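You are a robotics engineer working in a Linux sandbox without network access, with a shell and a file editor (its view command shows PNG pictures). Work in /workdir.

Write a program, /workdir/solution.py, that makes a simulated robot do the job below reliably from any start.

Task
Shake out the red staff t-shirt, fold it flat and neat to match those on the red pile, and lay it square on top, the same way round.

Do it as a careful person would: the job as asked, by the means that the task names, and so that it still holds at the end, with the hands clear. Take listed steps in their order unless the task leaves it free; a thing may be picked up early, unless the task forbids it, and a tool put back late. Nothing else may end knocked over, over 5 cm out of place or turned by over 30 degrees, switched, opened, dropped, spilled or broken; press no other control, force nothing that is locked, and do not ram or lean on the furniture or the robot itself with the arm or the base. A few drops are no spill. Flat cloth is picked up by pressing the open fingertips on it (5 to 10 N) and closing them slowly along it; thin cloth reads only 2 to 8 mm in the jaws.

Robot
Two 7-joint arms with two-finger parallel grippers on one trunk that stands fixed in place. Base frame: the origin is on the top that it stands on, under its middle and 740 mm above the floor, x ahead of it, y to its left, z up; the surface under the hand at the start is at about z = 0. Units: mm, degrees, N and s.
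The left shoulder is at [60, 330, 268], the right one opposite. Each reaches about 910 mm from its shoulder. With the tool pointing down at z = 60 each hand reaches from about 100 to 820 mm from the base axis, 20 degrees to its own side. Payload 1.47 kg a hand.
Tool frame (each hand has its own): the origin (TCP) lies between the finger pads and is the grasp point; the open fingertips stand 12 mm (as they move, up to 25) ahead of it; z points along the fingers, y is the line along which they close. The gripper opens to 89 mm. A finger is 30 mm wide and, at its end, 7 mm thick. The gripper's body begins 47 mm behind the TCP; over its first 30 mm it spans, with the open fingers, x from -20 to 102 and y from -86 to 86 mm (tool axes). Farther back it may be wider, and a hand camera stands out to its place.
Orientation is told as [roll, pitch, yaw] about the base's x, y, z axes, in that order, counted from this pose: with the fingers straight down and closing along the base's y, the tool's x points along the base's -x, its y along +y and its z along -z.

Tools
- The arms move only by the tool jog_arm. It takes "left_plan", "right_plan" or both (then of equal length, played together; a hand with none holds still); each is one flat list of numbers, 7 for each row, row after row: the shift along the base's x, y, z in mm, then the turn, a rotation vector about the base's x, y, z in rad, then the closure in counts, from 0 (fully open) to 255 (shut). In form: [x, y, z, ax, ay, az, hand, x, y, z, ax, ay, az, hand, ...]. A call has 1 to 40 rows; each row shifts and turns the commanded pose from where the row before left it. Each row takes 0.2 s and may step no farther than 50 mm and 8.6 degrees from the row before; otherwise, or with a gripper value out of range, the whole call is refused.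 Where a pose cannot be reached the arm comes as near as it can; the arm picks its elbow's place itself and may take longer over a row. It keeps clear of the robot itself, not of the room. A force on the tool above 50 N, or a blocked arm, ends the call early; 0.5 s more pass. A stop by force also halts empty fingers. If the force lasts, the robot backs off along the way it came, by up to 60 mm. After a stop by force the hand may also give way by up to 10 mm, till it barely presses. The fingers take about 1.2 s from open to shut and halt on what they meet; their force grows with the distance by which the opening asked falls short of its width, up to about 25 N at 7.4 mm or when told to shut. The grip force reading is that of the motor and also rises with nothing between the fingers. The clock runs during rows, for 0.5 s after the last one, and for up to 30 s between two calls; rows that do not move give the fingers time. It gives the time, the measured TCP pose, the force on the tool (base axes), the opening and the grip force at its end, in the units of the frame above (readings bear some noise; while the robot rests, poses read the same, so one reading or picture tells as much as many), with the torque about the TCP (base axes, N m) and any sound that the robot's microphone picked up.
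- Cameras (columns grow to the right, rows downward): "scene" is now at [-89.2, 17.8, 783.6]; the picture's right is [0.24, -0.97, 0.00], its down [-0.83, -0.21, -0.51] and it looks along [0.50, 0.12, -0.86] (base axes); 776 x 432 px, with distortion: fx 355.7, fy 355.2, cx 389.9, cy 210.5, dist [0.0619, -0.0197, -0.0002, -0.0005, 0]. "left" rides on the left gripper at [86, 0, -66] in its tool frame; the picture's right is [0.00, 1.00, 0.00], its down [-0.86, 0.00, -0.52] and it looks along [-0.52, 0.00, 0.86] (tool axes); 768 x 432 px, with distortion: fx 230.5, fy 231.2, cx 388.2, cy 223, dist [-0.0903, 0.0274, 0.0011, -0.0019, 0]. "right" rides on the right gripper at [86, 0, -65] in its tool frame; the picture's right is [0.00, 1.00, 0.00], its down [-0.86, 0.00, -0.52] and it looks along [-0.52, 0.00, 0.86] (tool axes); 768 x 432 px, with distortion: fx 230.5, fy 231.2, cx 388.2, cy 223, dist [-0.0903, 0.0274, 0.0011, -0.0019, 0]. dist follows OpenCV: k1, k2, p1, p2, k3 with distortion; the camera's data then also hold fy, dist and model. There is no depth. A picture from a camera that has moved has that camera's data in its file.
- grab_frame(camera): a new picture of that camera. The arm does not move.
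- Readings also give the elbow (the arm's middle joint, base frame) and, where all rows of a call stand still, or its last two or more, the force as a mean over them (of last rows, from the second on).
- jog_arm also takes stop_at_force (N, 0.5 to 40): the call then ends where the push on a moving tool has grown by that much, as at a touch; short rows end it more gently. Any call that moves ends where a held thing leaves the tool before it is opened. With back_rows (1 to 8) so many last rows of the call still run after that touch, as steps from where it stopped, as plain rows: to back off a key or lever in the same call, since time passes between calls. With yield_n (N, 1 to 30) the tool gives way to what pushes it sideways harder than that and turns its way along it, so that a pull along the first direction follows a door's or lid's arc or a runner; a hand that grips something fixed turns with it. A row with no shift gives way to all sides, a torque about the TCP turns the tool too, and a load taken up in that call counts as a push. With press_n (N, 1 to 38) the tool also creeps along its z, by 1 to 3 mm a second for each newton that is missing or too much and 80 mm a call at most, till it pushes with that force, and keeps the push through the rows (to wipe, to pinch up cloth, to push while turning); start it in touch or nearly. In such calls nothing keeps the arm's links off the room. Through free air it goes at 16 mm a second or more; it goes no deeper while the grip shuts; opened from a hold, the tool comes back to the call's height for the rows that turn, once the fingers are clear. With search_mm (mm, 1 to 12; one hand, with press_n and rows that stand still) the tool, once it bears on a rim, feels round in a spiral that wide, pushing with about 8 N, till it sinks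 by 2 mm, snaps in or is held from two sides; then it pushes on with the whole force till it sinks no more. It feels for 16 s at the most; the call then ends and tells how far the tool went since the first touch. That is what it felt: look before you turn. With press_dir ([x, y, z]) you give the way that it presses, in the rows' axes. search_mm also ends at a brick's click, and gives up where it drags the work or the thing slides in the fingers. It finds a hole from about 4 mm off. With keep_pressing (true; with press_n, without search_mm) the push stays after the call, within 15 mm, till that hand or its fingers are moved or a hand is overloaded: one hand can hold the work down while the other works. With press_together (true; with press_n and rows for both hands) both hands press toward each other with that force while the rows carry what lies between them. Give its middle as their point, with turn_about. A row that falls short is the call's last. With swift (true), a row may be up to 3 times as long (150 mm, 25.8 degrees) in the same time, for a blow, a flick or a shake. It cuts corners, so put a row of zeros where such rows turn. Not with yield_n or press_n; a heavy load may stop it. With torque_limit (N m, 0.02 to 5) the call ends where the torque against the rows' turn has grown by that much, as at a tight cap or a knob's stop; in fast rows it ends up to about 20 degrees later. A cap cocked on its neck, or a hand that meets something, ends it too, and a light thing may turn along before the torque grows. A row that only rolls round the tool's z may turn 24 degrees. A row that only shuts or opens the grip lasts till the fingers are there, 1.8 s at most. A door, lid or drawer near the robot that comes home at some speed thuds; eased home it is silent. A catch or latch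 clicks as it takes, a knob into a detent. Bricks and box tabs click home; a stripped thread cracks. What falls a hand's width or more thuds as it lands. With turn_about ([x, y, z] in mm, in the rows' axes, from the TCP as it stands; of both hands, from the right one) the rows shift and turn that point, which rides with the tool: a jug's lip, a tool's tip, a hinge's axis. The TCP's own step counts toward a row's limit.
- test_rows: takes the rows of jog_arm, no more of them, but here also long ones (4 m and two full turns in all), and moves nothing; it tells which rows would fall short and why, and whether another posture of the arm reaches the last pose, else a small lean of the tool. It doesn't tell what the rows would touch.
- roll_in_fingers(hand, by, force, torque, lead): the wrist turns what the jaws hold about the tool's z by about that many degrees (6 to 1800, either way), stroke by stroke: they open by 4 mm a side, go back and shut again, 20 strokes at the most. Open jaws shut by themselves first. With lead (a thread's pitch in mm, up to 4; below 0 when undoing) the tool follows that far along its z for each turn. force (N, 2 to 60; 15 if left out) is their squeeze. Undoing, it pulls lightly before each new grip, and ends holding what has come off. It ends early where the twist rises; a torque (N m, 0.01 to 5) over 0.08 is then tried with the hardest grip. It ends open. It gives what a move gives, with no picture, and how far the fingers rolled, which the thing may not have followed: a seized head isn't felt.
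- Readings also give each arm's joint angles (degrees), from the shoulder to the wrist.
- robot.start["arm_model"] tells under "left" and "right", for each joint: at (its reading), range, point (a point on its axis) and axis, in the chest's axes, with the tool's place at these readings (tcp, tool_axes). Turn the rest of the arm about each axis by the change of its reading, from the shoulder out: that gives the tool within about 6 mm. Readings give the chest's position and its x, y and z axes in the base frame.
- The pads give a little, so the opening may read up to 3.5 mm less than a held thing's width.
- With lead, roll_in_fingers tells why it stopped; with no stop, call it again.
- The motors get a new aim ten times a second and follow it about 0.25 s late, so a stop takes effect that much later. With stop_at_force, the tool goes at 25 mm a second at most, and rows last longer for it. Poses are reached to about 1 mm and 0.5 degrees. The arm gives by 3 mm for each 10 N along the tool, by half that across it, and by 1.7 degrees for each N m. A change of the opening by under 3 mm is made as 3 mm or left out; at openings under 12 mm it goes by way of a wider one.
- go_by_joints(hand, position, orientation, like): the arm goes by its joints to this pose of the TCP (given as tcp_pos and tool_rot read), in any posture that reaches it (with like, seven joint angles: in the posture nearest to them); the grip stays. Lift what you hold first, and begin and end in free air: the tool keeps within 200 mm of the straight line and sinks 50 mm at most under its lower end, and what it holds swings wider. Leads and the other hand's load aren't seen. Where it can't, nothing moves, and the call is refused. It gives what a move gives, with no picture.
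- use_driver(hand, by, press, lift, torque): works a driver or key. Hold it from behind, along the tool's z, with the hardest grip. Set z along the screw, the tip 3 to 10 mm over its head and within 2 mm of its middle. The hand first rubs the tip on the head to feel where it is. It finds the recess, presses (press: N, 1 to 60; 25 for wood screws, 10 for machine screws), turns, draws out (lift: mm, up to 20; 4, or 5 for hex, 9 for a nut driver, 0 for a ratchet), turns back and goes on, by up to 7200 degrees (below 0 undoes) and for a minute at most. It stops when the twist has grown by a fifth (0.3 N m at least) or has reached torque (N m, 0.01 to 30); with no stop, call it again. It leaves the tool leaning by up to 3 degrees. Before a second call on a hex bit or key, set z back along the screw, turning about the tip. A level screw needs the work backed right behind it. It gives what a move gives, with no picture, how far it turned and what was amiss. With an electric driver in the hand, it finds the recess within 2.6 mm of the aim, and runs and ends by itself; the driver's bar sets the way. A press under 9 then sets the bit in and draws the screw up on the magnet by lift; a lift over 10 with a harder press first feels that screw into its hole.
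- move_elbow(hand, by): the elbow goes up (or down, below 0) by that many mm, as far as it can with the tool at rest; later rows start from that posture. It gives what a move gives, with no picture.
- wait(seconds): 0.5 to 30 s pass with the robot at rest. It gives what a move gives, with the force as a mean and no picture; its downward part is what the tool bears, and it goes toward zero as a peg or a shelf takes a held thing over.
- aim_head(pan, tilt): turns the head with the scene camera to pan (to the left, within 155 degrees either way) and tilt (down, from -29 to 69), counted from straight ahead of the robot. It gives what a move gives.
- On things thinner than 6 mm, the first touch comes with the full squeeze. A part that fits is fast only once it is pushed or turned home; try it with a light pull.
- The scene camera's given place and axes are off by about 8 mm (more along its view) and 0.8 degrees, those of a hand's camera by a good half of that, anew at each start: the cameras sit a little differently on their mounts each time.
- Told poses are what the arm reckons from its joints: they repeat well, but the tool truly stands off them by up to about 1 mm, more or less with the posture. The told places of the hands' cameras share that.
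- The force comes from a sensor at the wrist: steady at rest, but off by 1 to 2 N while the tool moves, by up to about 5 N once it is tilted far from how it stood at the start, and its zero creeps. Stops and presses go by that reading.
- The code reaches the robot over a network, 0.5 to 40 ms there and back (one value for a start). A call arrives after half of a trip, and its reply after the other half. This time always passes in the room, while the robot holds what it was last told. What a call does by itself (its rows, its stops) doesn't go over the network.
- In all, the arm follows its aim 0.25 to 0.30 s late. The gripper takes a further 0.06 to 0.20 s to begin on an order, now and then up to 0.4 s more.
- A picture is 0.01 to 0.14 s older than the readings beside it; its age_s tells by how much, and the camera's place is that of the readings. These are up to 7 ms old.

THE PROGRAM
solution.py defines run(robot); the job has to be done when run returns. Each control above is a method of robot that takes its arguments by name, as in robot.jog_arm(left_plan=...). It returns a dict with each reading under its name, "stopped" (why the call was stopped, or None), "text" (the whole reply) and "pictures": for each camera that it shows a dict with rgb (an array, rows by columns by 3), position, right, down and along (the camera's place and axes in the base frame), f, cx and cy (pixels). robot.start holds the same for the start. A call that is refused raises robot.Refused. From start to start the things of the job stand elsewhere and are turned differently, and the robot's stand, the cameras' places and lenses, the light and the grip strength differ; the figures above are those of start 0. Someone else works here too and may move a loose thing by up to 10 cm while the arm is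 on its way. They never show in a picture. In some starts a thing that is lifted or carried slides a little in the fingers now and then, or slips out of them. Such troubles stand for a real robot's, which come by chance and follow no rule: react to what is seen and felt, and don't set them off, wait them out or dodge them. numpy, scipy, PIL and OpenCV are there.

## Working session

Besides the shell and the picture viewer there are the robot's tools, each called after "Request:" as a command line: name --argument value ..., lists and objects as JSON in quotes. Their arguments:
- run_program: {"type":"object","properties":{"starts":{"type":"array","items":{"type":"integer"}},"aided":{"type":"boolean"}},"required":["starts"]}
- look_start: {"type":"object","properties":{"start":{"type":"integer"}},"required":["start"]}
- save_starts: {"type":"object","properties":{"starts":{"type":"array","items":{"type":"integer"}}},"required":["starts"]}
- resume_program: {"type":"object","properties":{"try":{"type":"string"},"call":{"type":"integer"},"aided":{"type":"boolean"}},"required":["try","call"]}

Start 0 reads:
time: 0.0
left_tcp_pos: [337.5, 198.4, 357.8]
left_tool_rot: [0.0, 0.0, 0.0]
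left_force: [0.0, 0.0, 0.0]
left_moment: [0.0, 0.0, 0.0]
left_width: 88.8
left_gripper_force: 0.1
left_joint angles: [67.4, -39.0, -27.8, 124.6, -17.0, 91.0, -135.2]
left_elbow: [26.0, 476.1, 524.9]
right_tcp_pos: [372.5, -122.6, 351.1]
right_tool_rot: [0.0, 0.0, -0.1]
right_force: [0.0, 0.0, 0.0]
right_moment: [0.0, 0.0, 0.0]
right_width: 88.8
right_gripper_force: 0.0
right_joint angles: [57.3, -21.3, -19.0, 116.6, -6.8, 83.6, -139.7]
right_elbow: [41.9, -390.1, 559.0]
chest position: [0.1, 0.1, 268.1]
chest axes: [[1.0, -0.0002, 0.0], [0.0002, 1.0, 0.0], [0.0, 0.0, 1.0]]
head pan, tilt: [14.1, 59.2]
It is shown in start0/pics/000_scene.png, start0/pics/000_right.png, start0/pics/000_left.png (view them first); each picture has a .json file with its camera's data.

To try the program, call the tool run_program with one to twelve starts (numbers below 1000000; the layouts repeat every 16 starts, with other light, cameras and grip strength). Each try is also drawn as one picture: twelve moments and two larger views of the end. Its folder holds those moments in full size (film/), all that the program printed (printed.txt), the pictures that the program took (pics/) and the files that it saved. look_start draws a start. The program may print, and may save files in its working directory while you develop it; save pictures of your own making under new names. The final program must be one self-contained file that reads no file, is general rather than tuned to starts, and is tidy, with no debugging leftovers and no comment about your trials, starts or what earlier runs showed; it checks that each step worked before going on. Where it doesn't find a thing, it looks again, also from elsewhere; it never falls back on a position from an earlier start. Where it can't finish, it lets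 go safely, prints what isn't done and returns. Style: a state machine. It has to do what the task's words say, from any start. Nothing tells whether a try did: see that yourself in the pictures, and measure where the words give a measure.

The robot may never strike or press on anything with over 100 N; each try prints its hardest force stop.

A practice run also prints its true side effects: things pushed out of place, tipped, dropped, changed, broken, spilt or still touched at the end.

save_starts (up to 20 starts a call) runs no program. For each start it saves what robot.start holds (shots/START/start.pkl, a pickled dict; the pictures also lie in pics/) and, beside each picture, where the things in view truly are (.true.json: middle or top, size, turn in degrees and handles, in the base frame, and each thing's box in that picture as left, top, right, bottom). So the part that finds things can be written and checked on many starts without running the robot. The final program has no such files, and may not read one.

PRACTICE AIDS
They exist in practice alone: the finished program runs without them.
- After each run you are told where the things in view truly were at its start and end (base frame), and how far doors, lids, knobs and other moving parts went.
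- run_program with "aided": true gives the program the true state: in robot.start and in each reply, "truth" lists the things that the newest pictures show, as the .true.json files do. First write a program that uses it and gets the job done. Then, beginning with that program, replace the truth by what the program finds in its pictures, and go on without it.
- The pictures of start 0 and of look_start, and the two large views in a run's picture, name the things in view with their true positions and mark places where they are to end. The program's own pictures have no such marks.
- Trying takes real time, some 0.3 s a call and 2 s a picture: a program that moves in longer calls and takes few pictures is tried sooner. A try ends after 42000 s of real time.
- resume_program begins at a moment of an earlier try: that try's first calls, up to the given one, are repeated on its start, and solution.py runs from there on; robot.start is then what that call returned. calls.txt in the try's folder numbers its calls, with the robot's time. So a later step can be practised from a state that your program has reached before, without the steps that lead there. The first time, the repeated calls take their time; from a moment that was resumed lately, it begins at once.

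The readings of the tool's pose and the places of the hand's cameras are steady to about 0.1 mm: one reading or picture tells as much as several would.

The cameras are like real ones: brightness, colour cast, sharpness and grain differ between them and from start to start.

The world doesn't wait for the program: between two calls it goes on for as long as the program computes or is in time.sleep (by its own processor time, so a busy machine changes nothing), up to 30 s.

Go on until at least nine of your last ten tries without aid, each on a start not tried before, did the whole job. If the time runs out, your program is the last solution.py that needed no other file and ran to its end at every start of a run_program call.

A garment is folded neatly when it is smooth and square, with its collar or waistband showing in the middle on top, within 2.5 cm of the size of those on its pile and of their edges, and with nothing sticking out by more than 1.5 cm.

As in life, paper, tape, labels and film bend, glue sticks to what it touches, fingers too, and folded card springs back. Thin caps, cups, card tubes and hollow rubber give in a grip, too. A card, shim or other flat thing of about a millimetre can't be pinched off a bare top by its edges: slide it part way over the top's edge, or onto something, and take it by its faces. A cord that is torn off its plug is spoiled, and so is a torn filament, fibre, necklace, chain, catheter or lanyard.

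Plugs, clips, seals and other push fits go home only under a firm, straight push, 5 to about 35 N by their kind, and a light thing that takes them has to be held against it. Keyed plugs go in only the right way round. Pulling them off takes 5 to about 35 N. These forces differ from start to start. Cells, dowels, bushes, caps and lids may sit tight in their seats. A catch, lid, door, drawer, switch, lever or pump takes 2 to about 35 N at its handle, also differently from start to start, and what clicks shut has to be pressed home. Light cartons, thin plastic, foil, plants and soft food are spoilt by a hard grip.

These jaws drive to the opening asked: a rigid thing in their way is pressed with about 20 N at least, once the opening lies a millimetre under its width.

```bash
cd /workdir; ls -laR . | head -50; cat start0/pics/*.json; nproc; free -g
```

```text
.:
total 16
drwxr-xr-x  4 agent agent 4096 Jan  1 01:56 .
drwxr-xr-x 22 root  root  4096 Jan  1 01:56 ..
drwxr-xr-x  2 agent agent 4096 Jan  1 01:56 pics
drwxr-xr-x  3 agent agent 4096 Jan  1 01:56 start0

./pics:
total 8
drwxr-xr-x 2 agent agent 4096 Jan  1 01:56 .
drwxr-xr-x 4 agent agent 4096 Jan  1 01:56 ..

./start0:
total 12
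drwxr-xr-x 3 agent agent 4096 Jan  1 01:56 .
drwxr-xr-x 4 agent agent 4096 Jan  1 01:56 ..
drwxr-xr-x 2 agent agent 4096 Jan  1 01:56 pics

./start0/pics:
total 1524
drwxr-xr-x 2 agent agent   4096 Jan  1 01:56 .
drwxr-xr-x 3 agent agent   4096 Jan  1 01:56 ..
-rw-r--r-- 1 agent agent    271 Jan  1  1970 000_left.json
-rw-r--r-- 1 agent agent 529596 Jan  1  1970 000_left.png
-rw-r--r-- 1 agent agent    271 Jan  1  1970 000_right.json
-rw-r--r-- 1 agent agent 437703 Jan  1  1970 000_right.png
-rw-r--r-- 1 agent agent    272 Jan  1  1970 000_scene.json
-rw-r--r-- 1 agent agent 565279 Jan  1  1970 000_scene.png
{"position": [251.9, 198.5, 423.8], "right": [0.0008, 1.0, 0.0008], "down": [0.8568, -0.0012, 0.5158], "along": [0.5158, 0.0002, -0.8568], "f": 230.5, "cx": 388.2, "cy": 223.0, "fy": 231.2, "dist": [-0.0903, 0.0274, 0.0011, -0.0019, 0], "model": "radial", "age_s": 0.028}{"position": [286.8, -122.2, 416.0], "right": [0.0036, 1.0, 0.0009], "down": [0.856, -0.0036, 0.5172], "along": [0.5172, -0.0011, -0.856], "f": 230.5, "cx": 388.2, "cy": 223.0, "fy": 231.2, "dist": [-0.0903, 0.0274, 0.0011, -0.0019, 0], "model": "radial", "age_s": 0.037}{"position": [-89.2, 17.8, 783.6], "right": [0.2431, -0.97, 0.0], "down": [-0.8328, -0.2087, -0.5128], "along": [0.4974, 0.1246, -0.8585], "f": 355.7, "cx": 389.9, "cy": 210.5, "fy": 355.2, "dist": [0.0619, -0.0197, -0.0002, -0.0005, 0], "model": "radial", "age_s": 0.049}2
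               total        used        free      shared  buff/cache   available
Mem:               3           0           3           0           0           3
Swap:              0           0           0
```

View /workdir/start0/pics/000_scene.png

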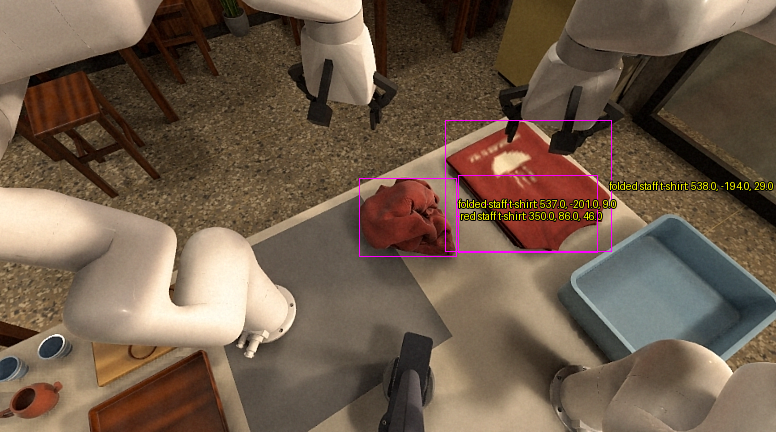

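View /workdir/start0/pics/000_left.png

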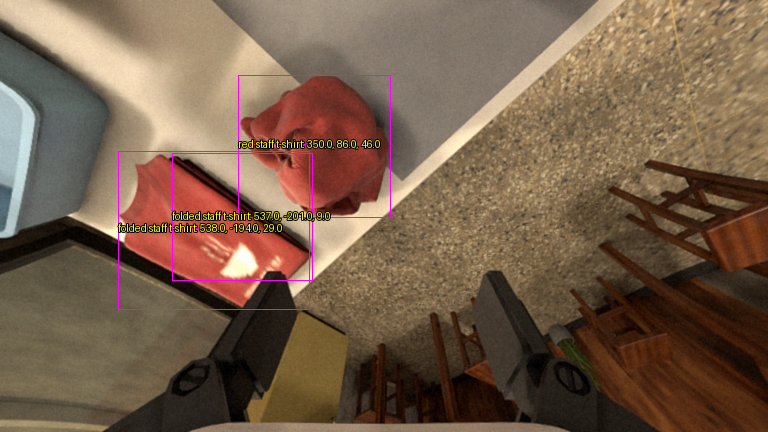

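View /workdir/start0/pics/000_right.png

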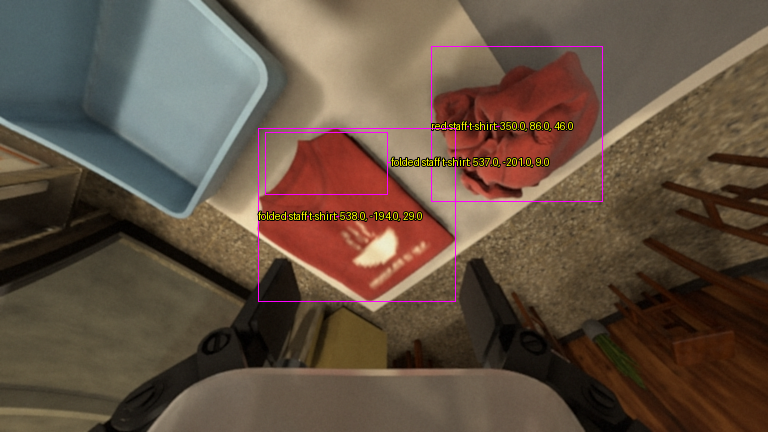

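Request:
save_starts --starts '[0,1,2,3,4,5,6,7,8,9,10,11,12,13,14,15]'

```text
shots/0: start.pkl, pics/000_scene.true.json, pics/000_right.true.json, pics/000_left.true.json
shots/1: start.pkl, pics/000_scene.true.json, pics/000_right.true.json, pics/000_left.true.json
shots/2: start.pkl, pics/000_scene.true.json, pics/000_right.true.json, pics/000_left.true.json
shots/3: start.pkl, pics/000_scene.true.json, pics/000_right.true.json, pics/000_left.true.json
shots/4: start.pkl, pics/000_scene.true.json, pics/000_right.true.json, pics/000_left.true.json
shots/5: start.pkl, pics/000_scene.true.json, pics/000_right.true.json, pics/000_left.true.json
shots/6: start.pkl, pics/000_scene.true.json, pics/000_right.true.json, pics/000_left.true.json
shots/7: start.pkl, pics/000_scene.true.json, pics/000_right.true.json, pics/000_left.true.json
shots/8: start.pkl, pics/000_scene.true.json, pics/000_right.true.json, pics/000_left.true.json
shots/9: start.pkl, pics/000_scene.true.json, pics/000_right.true.json, pics/000_left.true.json
shots/10: start.pkl, pics/000_scene.true.json, pics/000_right.true.json, pics/000_left.true.json
shots/11: start.pkl, pics/000_scene.true.json, pics/000_right.true.json, pics/000_left.true.json
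shots/12: start.pkl, pics/000_scene.true.json, pics/000_right.true.json, pics/000_left.true.json
shots/13: start.pkl, pics/000_scene.true.json, pics/000_right.true.json, pics/000_left.true.json
shots/14: start.pkl, pics/000_scene.true.json, pics/000_right.true.json, pics/000_left.true.json
shots/15: start.pkl, pics/000_scene.true.json, pics/000_right.true.json, pics/000_left.true.json
```

Request:
look_start --start 1

```text
time: 0.0
left_tcp_pos: [376.9, 105.7, 317.5]
left_tool_rot: [0.0, 0.0, 0.0]
left_force: [0.0, 0.0, 0.0]
left_moment: [0.0, 0.0, 0.0]
left_width: 88.8
left_gripper_force: 0.0
left_joint angles: [51.1, -18.3, -13.5, 120.2, -4.3, 77.6, -140.8]
left_elbow: [42.0, 371.0, 561.9]
right_tcp_pos: [337.2, -198.8, 345.8]
right_tool_rot: [0.0, 0.0, 0.0]
right_force: [0.0, 0.0, 0.0]
right_moment: [0.0, 0.0, 0.0]
right_width: 88.8
right_gripper_force: 0.0
right_joint angles: [60.4, -37.6, -24.1, 127.1, -14.4, 88.1, -138.5]
right_elbow: [8.8, -463.0, 530.1]
chest position: [0.0, 0.1, 268.0]
chest axes: [[1.0, 0.0, 0.0], [0.0, 1.0, 0.0], [0.0, 0.0, 1.0]]
head pan, tilt: [1.2, 55.2]
pictures: runs/002_start1/pics/000_scene.png, runs/002_start1/pics/000_right.png, runs/002_start1/pics/000_left.png
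```

```bash
cd /workdir; ls shots/0 shots/0/pics; cat shots/0/pics/000_scene.true.json; echo; python3 -c "
import pickle
d=pickle.load(open('shots/0/start.pkl','rb'))
for k,v in d.items():
    if k=='pictures':
        for c,p in v.items(): print(c,{a:(b if a!='rgb' else b.shape) for a,b in p.items()})
    else: print(k,':',v)
"; python3 --version; pip list 2>/dev/null; which gcc g++ cc clang
```

```text
shots/0:
pics
start.pkl

shots/0/pics:
000_left.json
000_left.png
000_left.true.json
000_right.json
000_right.png
000_right.true.json
000_scene.json
000_scene.png
000_scene.true.json
{"time_s": 0.0, "things": [{"name": "red staff t-shirt", "centre": [350.0, 86.0, 46.0], "corners": [[235.0, 126.0, 72.0], [300.0, -44.0, 15.0], [470.0, 57.0, 5.0], [434.0, 180.0, 10.0]], "top_z": 142.0, "own_corners": [[355.0, -21.0, 2.0], [357.0, 16.0, 1.0], [428.0, 18.0, 30.0], [416.0, 12.0, 4.0]], "lies_open": 0.12, "neck": [344.0, 148.0, 80.0], "box": [359, 178, 456, 256]}, {"name": "folded staff t-shirt", "centre": [538.0, -194.0, 29.0], "size": [286.0, 372.0, 20.0], "yaw": 136.0, "tilt": 0, "foot_top_z": [20.0, 39.0], "box": [445, 120, 611, 251]}, {"name": "folded staff t-shirt", "centre": [537.0, -201.0, 9.0], "size": [286.0, 372.0, 20.0], "yaw": 134.0, "tilt": 0, "foot_top_z": [-4.0, 22.0], "box": [458, 175, 597, 252]}]}
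stopped : None
text : time: 0.0
left_tcp_pos: [337.5, 198.4, 357.8]
left_tool_rot: [0.0, 0.0, 0.0]
left_force: [0.0, 0.0, 0.0]
left_moment: [0.0, 0.0, 0.0]
left_width: 88.8
left_gripper_force: 0.1
left_joint angles: [67.4, -39.0, -27.8, 124.6, -17.0, 91.0, -135.2]
left_elbow: [26.0, 476.1, 524.9]
right_tcp_pos: [372.5, -122.6, 351.1]
right_tool_rot: [0.0, 0.0, -0.1]
right_force: [0.0, 0.0, 0.0]
right_moment: [0.0, 0.0, 0.0]
right_width: 88.8
right_gripper_force: 0.0
right_joint angles: [57.3, -21.3, -19.0, 116.6, -6.8, 83.6, -139.7]
right_elbow: [41.9, -390.1, 559.0]
chest position: [0.1, 0.1, 268.1]
chest axes: [[1.0, -0.0002, 0.0], [0.0002, 1.0, 0.0], [0.0, 0.0, 1.0]]
head pan, tilt: [14.1, 59.2]
time : 0.0
left_tcp_pos : [337.5, 198.4, 357.8]
left_tool_rot : [0.0, 0.0, 0.0]
left_force : [0.0, 0.0, 0.0]
left_moment : [0.0, 0.0, 0.0]
left_width : 88.8
left_gripper_force : 0.1
left_joint angles : [67.4, -39.0, -27.8, 124.6, -17.0, 91.0, -135.2]
left_elbow : [26.0, 476.1, 524.9]
right_tcp_pos : [372.5, -122.6, 351.1]
right_tool_rot : [0.0, 0.0, -0.1]
right_force : [0.0, 0.0, 0.0]
right_moment : [0.0, 0.0, 0.0]
right_width : 88.8
right_gripper_force : 0.0
right_joint angles : [57.3, -21.3, -19.0, 116.6, -6.8, 83.6, -139.7]
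right_elbow : [41.9, -390.1, 559.0]
chest position : [0.1, 0.1, 268.1]
chest axes : [[1.0, -0.0002, 0.0], [0.0002, 1.0, 0.0], [0.0, 0.0, 1.0]]
head pan, tilt : [14.1, 59.2]
scene {'position': array([-89.2,  17.8, 783.6]), 'right': array([ 0.2431, -0.97  ,  0.    ]), 'down': array([-0.8328, -0.2087, -0.5128]), 'along': array([ 0.4974,  0.1246, -0.8585]), 'f': 355.7, 'cx': 389.9, 'cy': 210.5, 'fy': 355.2, 'dist': array([ 0.0619, -0.0197, -0.0002, -0.0005,  0.    ]), 'model': 'radial', 'age_s': 0.049, 'rgb': (432, 776, 3)}
right {'position': array([ 286.8, -122.2,  416. ]), 'right': array([3.6e-03, 1.0e+00, 9.0e-04]), 'down': array([ 0.856 , -0.0036,  0.5172]), 'along': array([ 0.5172, -0.0011, -0.856 ]), 'f': 230.5, 'cx': 388.2, 'cy': 223.0, 'fy': 231.2, 'dist': array([-0.0903,  0.0274,  0.0011, -0.0019,  0.    ]), 'model': 'radial', 'age_s': 0.037, 'rgb': (432, 768, 3)}
left {'position': array([251.9, 198.5, 423.8]), 'right': array([8.e-04, 1.e+00, 8.e-04]), 'down': array([ 0.8568, -0.0012,  0.5158]), 'along': array([ 5.158e-01,  2.000e-04, -8.568e-01]), 'f': 230.5, 'cx': 388.2, 'cy': 223.0, 'fy': 231.2, 'dist': array([-0.0903,  0.0274,  0.0011, -0.0019,  0.    ]), 'model': 'radial', 'age_s': 0.028, 'rgb': (432, 768, 3)}
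arm_model : {'left': {'at': [67.37, -38.99, -27.8, 124.59, -17.04, 91.0, -135.21], 'range': [[-175.0, 175.0], [-116.0, 118.0], [-175.0, 175.0], [-3.0, 181.0], [-175.0, 175.0], [-95.0, 178.0], [-175.0, 175.0]], 'point': [[60.0, 330.0, 0.0], [60.0, 330.0, 0.0], [-10.9, 500.2, 227.8], [25.6, 476.3, 257.0], [283.7, 252.0, 336.8], [283.7, 252.0, 336.8], [337.6, 198.5, 239.8]], 'axis': [[0.0, 0.0, -1.0], [0.923, 0.3847, 0.0], [0.2421, -0.5807, -0.7773], [0.677, 0.675, -0.2935], [-0.7096, 0.7044, -0.0168], [0.7045, 0.7097, -0.0005], [0.0009, -0.0001, 1.0]], 'slides': [False, False, False, False, False, False, False], 'tcp': [337.5, 198.5, 90.0], 'tool_axes': [[-1.0, 0.0, 0.0009], [0.0, 1.0, 0.0001], [-0.0009, 0.0001, -1.0]]}, 'right': {'at': [57.26, -21.31, -19.03, 116.61, -6.84, 83.63, -139.67], 'range': [[-175.0, 175.0], [-116.0, 118.0], [-175.0, 175.0], [-3.0, 181.0], [-175.0, 175.0], [-95.0, 178.0], [-175.0, 175.0]], 'point': [[60.0, -330.0, 0.0], [60.0, -330.0, 0.0], [2.4, -419.6, 273.0], [41.8, -390.0, 291.0], [314.3, -171.8, 329.8], [314.3, -171.8, 329.8], [372.4, -122.7, 232.9]], 'axis': [[0.0, 0.0, 1.0], [-0.8411, 0.5409, 0.0], [-0.1966, -0.3057, 0.9316], [-0.6308, 0.7668, 0.1185], [0.7592, 0.6415, -0.1101], [-0.6454, 0.7638, 0.0001], [0.0005, 0.0006, -1.0]], 'slides': [False, False, False, False, False, False, False], 'tcp': [372.4, -122.6, 83.1], 'tool_axes': [[-1.0, 0.0023, -0.0005], [0.0023, 1.0, 0.0006], [0.0005, 0.0006, -1.0]]}}
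Python 3.13.15which: no gcc in (/usr/local/sbin:/usr/local/bin:/usr/sbin:/usr/bin:/sbin:/bin)
which: no g++ in (/usr/local/sbin:/usr/local/bin:/usr/sbin:/usr/bin:/sbin:/bin)
which: no cc in (/usr/local/sbin:/usr/local/bin:/usr/sbin:/usr/bin:/sbin:/bin)
which: no clang in (/usr/local/sbin:/usr/local/bin:/usr/sbin:/usr/bin:/sbin:/bin)
```

```bash
cd /workdir; mkdir -p viz; python3 -c "
import cv2, numpy as np
for g in range(2):
    ims=[cv2.imread(f'shots/{i}/pics/000_scene.png') for i in range(g*8,g*8+8)]
    for i,im in enumerate(ims): cv2.putText(im,str(g*8+i),(10,30),0,1,(0,255,0),2)
    rows=[np.hstack(ims[i:i+2]) for i in range(0,8,2)]
    cv2.imwrite(f'viz/scenes{g}.jpg',np.vstack(rows))
"
```

```text
(no output)
```

View /workdir/viz/scenes0.jpg

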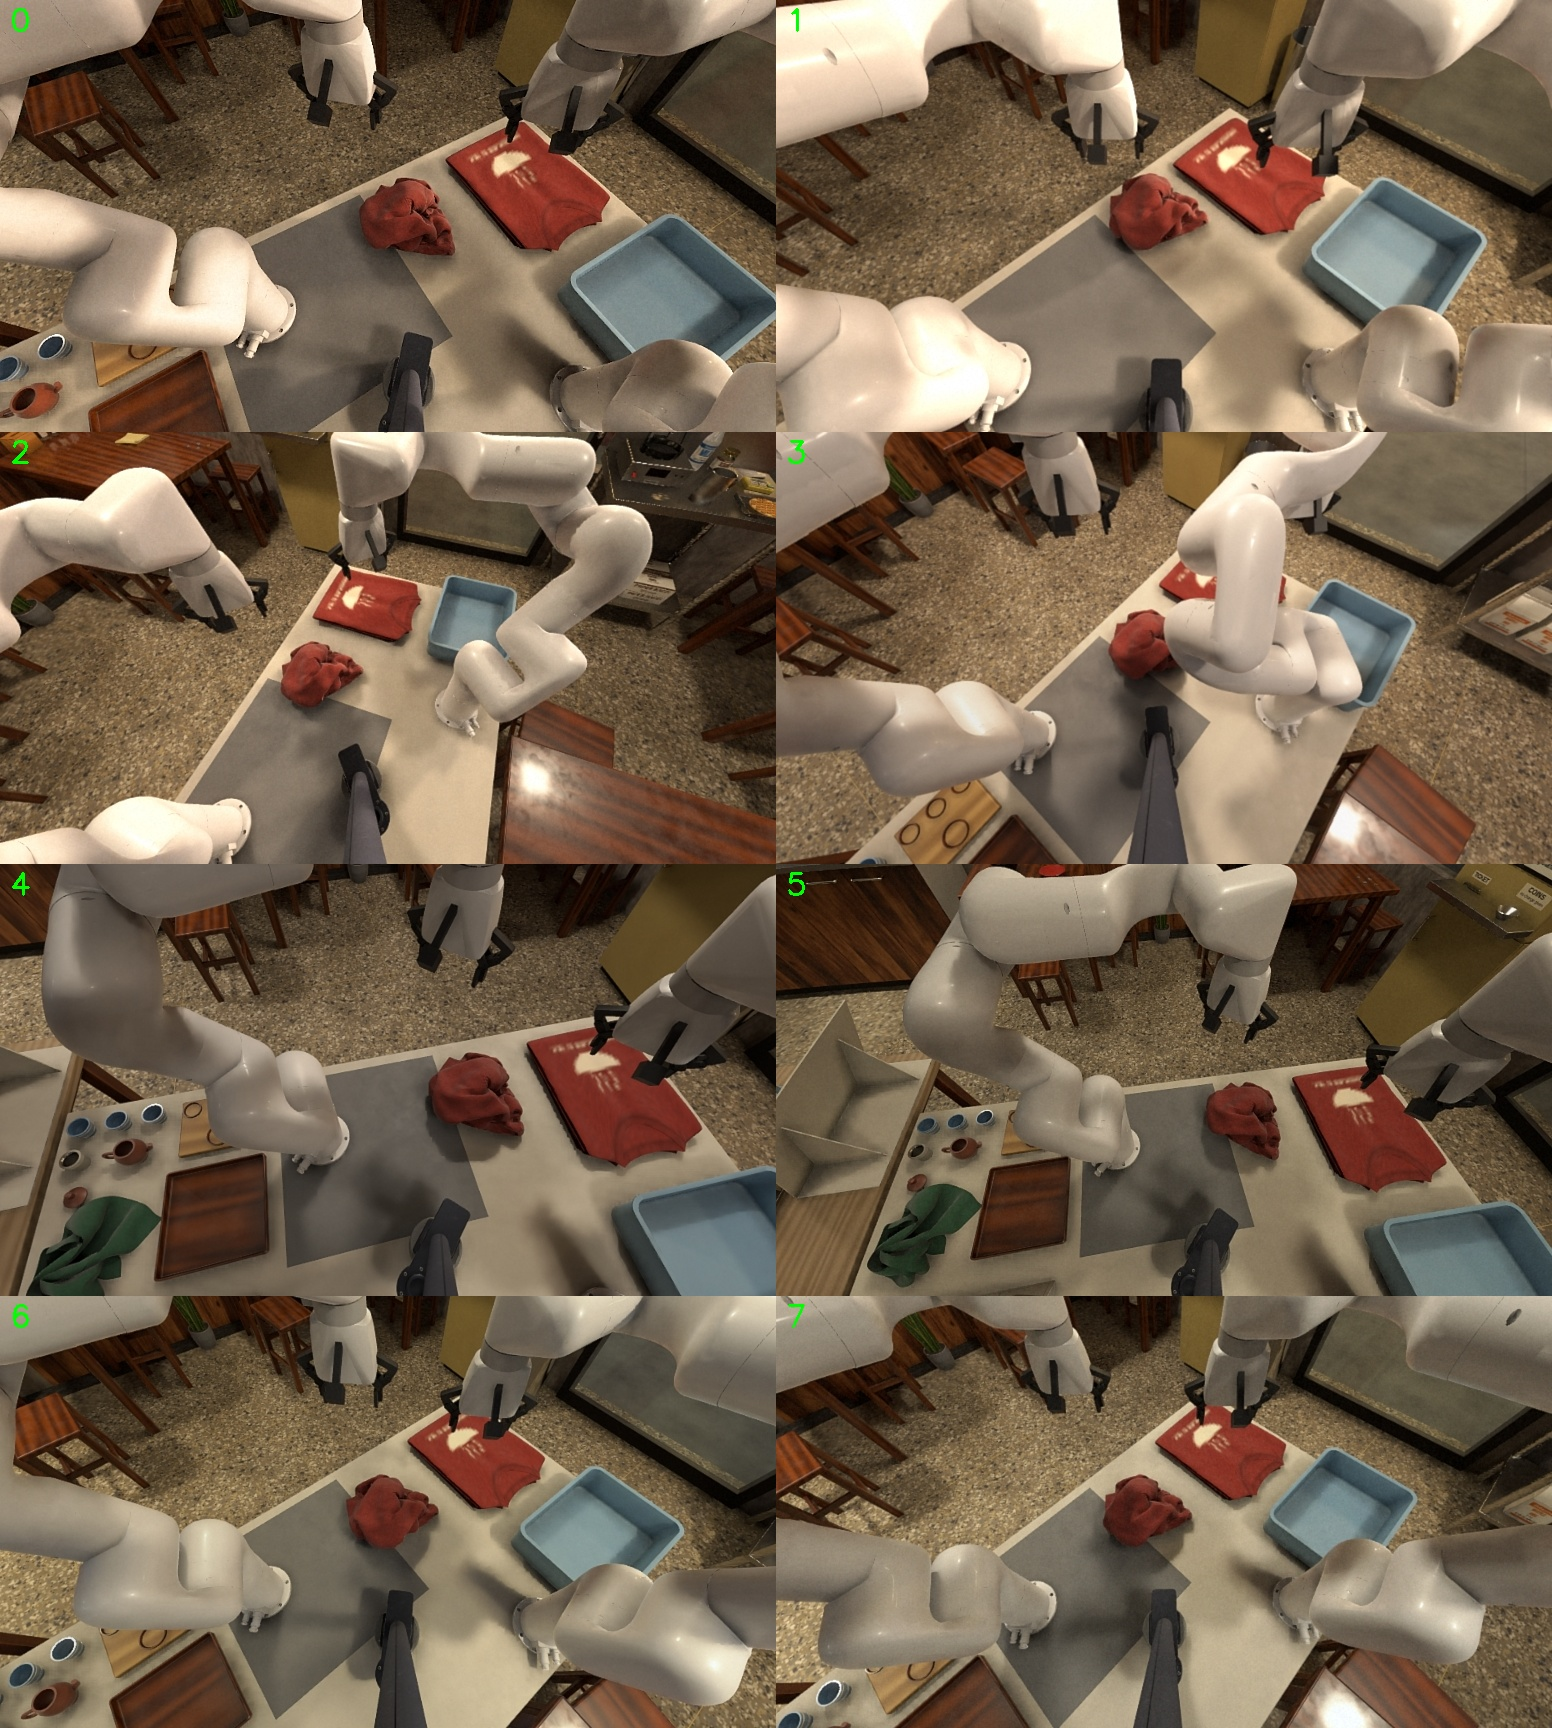

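View /workdir/viz/scenes1.jpg

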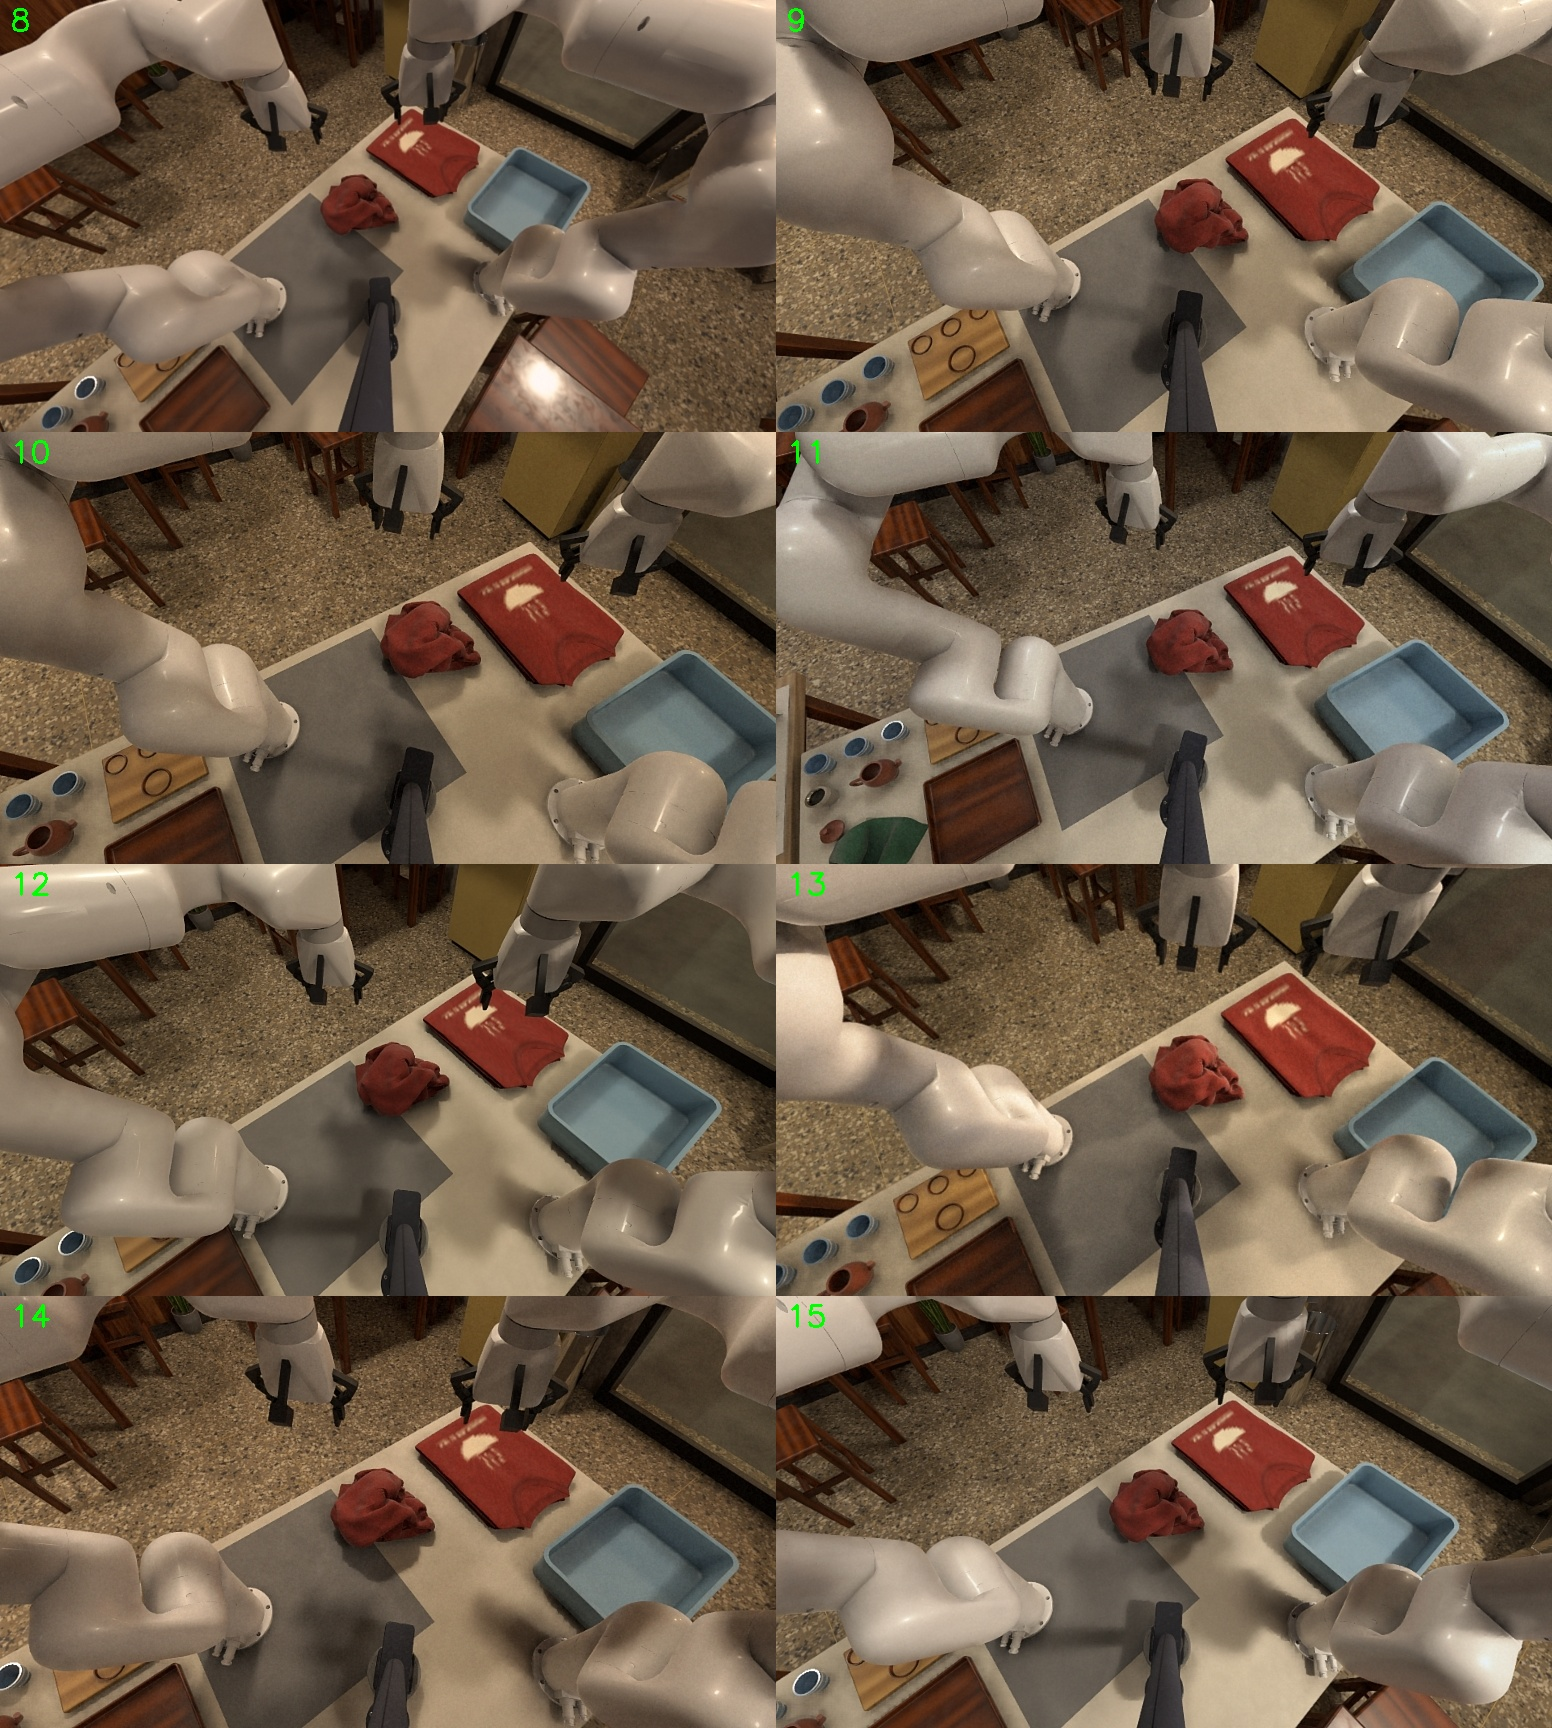

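```bash
cd /workdir; mkdir -p tools; cat > tools/geo.py <<'EOF'
import numpy as np, cv2, json, pickle
def load(path):
    """picture + camera json"""
    c=json.load(open(path.replace('.png','.json')))
    c={k:(np.array(v) if isinstance(v,list) else v) for k,v in c.items()}
    c['rgb']=cv2.imread(path)[:,:,::-1].copy()
    return c
def project(c,P):
    P=np.asarray(P,float); d=P-c['position']
    x=d@c['right']; y=d@c['down']; z=d@c['along']
    zz=np.where(z>1,z,1)
    x=x/zz; y=y/zz
    k1,k2,p1,p2,k3=c['dist']
    r2=x*x+y*y
    g=1+k1*r2+k2*r2*r2+k3*r2**3
    xd=x*g+2*p1*x*y+p2*(r2+2*x*x); yd=y*g+p1*(r2+2*y*y)+2*p2*x*y
    u=c['f']*xd+c['cx']; v=c['fy']*yd+c['cy']
    lim=2.2 if k1>0 else 6.0
    bad=(z<=1)|(r2>lim)
    return np.stack([np.where(bad,-1e4,u),np.where(bad,-1e4,v)],-1)
def rays(c,uv):
    uv=np.asarray(uv,float).reshape(-1,1,2)
    K=np.array([[c['f'],0,c['cx']],[0,c['fy'],c['cy']],[0,0,1]])
    n=cv2.undistortPointsIter(uv,K,np.array(c['dist'],float),None,None,(3,50,1e-8)).reshape(-1,2)
    d=n[:,:1]*c['right']+n[:,1:]*c['down']+c['along']
    return d/np.linalg.norm(d,axis=1,keepdims=True)
def onplane(c,uv,z=0):
    d=rays(c,uv); t=(z-c['position'][2])/d[:,2]
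    return c['position']+t[:,None]*d
def ortho(c,z=0,x0=-400,x1=900,y0=-800,y1=800,s=0.7,grid=True):
    # picture: up = +x, left = +y
    xs=x1-np.arange(int((x1-x0)*s))/s; ys=y1-np.arange(int((y1-y0)*s))/s
    X,Y=np.meshgrid(xs,ys,indexing='ij')
    uv=project(c,np.stack([X,Y,np.full_like(X,z)],-1)).astype(np.float32)
    im=cv2.remap(c['rgb'][:,:,::-1].copy(),uv[...,0],uv[...,1],cv2.INTER_CUBIC)
    if grid:
        ov=im.copy()
        for x in range(int(np.ceil(x0/100))*100,x1+1,100):
            r=int((x1-x)*s); cv2.line(ov,(0,r),(im.shape[1],r),(0,255,0),1)
        for y in range(int(np.ceil(y0/100))*100,y1+1,100):
            r=int((y1-y)*s); cv2.line(ov,(r,0),(r,im.shape[0]),(0,255,0),1)
        im=cv2.addWeighted(im,0.75,ov,0.25,0)
        for x in range(int(np.ceil(x0/100))*100,x1+1,100):
            cv2.putText(im,str(x),(2,int((x1-x)*s)+4),0,0.4,(0,255,255),1)
        for y in range(int(np.ceil(y0/100))*100,y1+1,100):
            cv2.putText(im,str(y),(int((y1-y)*s)-12,12),0,0.4,(0,255,255),1)
    return im
EOF
python3 -c "
import sys; sys.path.insert(0,'tools')
from geo import *
ims=[ortho(load(f'shots/{i}/pics/000_scene.png'),s=0.55) for i in (0,1,2,9)]
cv2.imwrite('viz/o.jpg',np.vstack([np.hstack(ims[:2]),np.hstack(ims[2:])]))
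for i in range(16):
    d=pickle.load(open(f'shots/{i}/start.pkl','rb'))
    p=d['pictures']['scene']
    print(i,p['position'],p['f'],d['head pan, tilt'],d['left_tcp_pos'],d['right_tcp_pos'],d['chest position'], d['pictures']['left']['f'], d['arm_model']['left']['point'][0])
"
```

```text
0 [-89.2  17.8 783.6] 355.7 [14.1, 59.2] [337.5, 198.4, 357.8] [372.5, -122.6, 351.1] [0.1, 0.1, 268.1] 230.5 [60.0, 330.0, 0.0]
1 [-82.2   1.6 788.8] 360.3 [1.2, 55.2] [376.9, 105.7, 317.5] [337.2, -198.8, 345.8] [0.0, 0.1, 268.0] 230.5 [60.0, 330.0, 0.0]
2 [-91.1 -32.3 786.8] 264.6 [-25.2, 56.7] [377.7, 101.7, 321.9] [412.6, -208.9, 314.7] [0.0, 0.1, 267.9] 230.5 [60.0, 330.0, 0.0]
3 [-93.1  -6.4 778.2] 284.7 [-5.5, 63.5] [376.1, 110.1, 381.1] [409.7, -342.3, 303.0] [-0.0, -0.2, 267.9] 230.5 [60.0, 330.0, 0.0]
4 [-99.1  38.8 782.8] 343.3 [32.4, 59.8] [338.0, 198.7, 382.6] [374.1, -114.4, 309.8] [0.1, 0.1, 267.9] 230.5 [60.0, 330.0, 0.0]
5 [-98.   46.1 788. ] 279.1 [36.7, 55.8] [338.8, 196.6, 346.3] [371.1, -123.9, 340.6] [0.0, -0.1, 268.1] 230.5 [60.0, 330.0, 0.0]
6 [-89.4   8.4 781.7] 304.1 [6.7, 60.6] [367.9, 133.7, 359.3] [373.4, -118.9, 307.7] [0.1, -0.0, 268.0] 230.5 [60.0, 330.0, 0.0]
7 [-90.9  -1.9 779.9] 293.8 [-1.6, 62.1] [425.2, 182.9, 312.2] [369.5, -130.2, 328.1] [0.0, 0.1, 267.9] 230.5 [60.0, 330.0, 0.0]
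8 [-91.5  -6.3 779.6] 263.1 [-5.2, 62.4] [354.6, 165.4, 323.8] [373.0, -119.0, 352.4] [-0.2, -0.0, 268.1] 230.5 [60.0, 330.0, 0.0]
9 [-91.7  11.4 780. ] 315.4 [9.5, 62.0] [382.8, 82.8, 362.1] [398.3, -235.3, 284.8] [-0.1, -0.2, 268.2] 230.5 [60.0, 330.0, 0.0]
10 [-90.5  17.7 782.4] 350.8 [14.3, 60.1] [375.3, 110.8, 363.6] [402.1, -228.9, 294.1] [0.0, 0.1, 268.0] 230.5 [60.0, 330.0, 0.0]
11 [-91.9  19.9 781.6] 306.3 [16.3, 60.7] [400.9, 231.5, 312.6] [424.5, -184.4, 304.2] [-0.0, -0.1, 267.9] 230.5 [60.0, 330.0, 0.0]
12 [-84.8   7.  786.2] 332.9 [5.3, 57.1] [422.4, 188.5, 280.2] [358.9, -157.0, 356.1] [0.1, 0.1, 267.7] 230.5 [60.0, 330.0, 0.0]
13 [-93.5  11.3 778.5] 315.1 [9.7, 63.3] [317.8, 42.9, 385.4] [340.7, -191.9, 377.4] [0.1, 0.0, 268.1] 230.5 [60.0, 330.0, 0.0]
14 [-87.   10.6 784.4] 360.7 [8.2, 58.5] [337.2, 199.4, 341.7] [375.7, -110.1, 344.1] [0.0, -0.0, 268.1] 230.5 [60.0, 330.0, 0.0]
15 [-88.1   4.8 782.6] 325.7 [3.8, 59.9] [399.7, 233.1, 317.4] [373.8, -114.3, 379.5] [-0.2, 0.0, 268.1] 230.5 [60.0, 330.0, 0.0]
```

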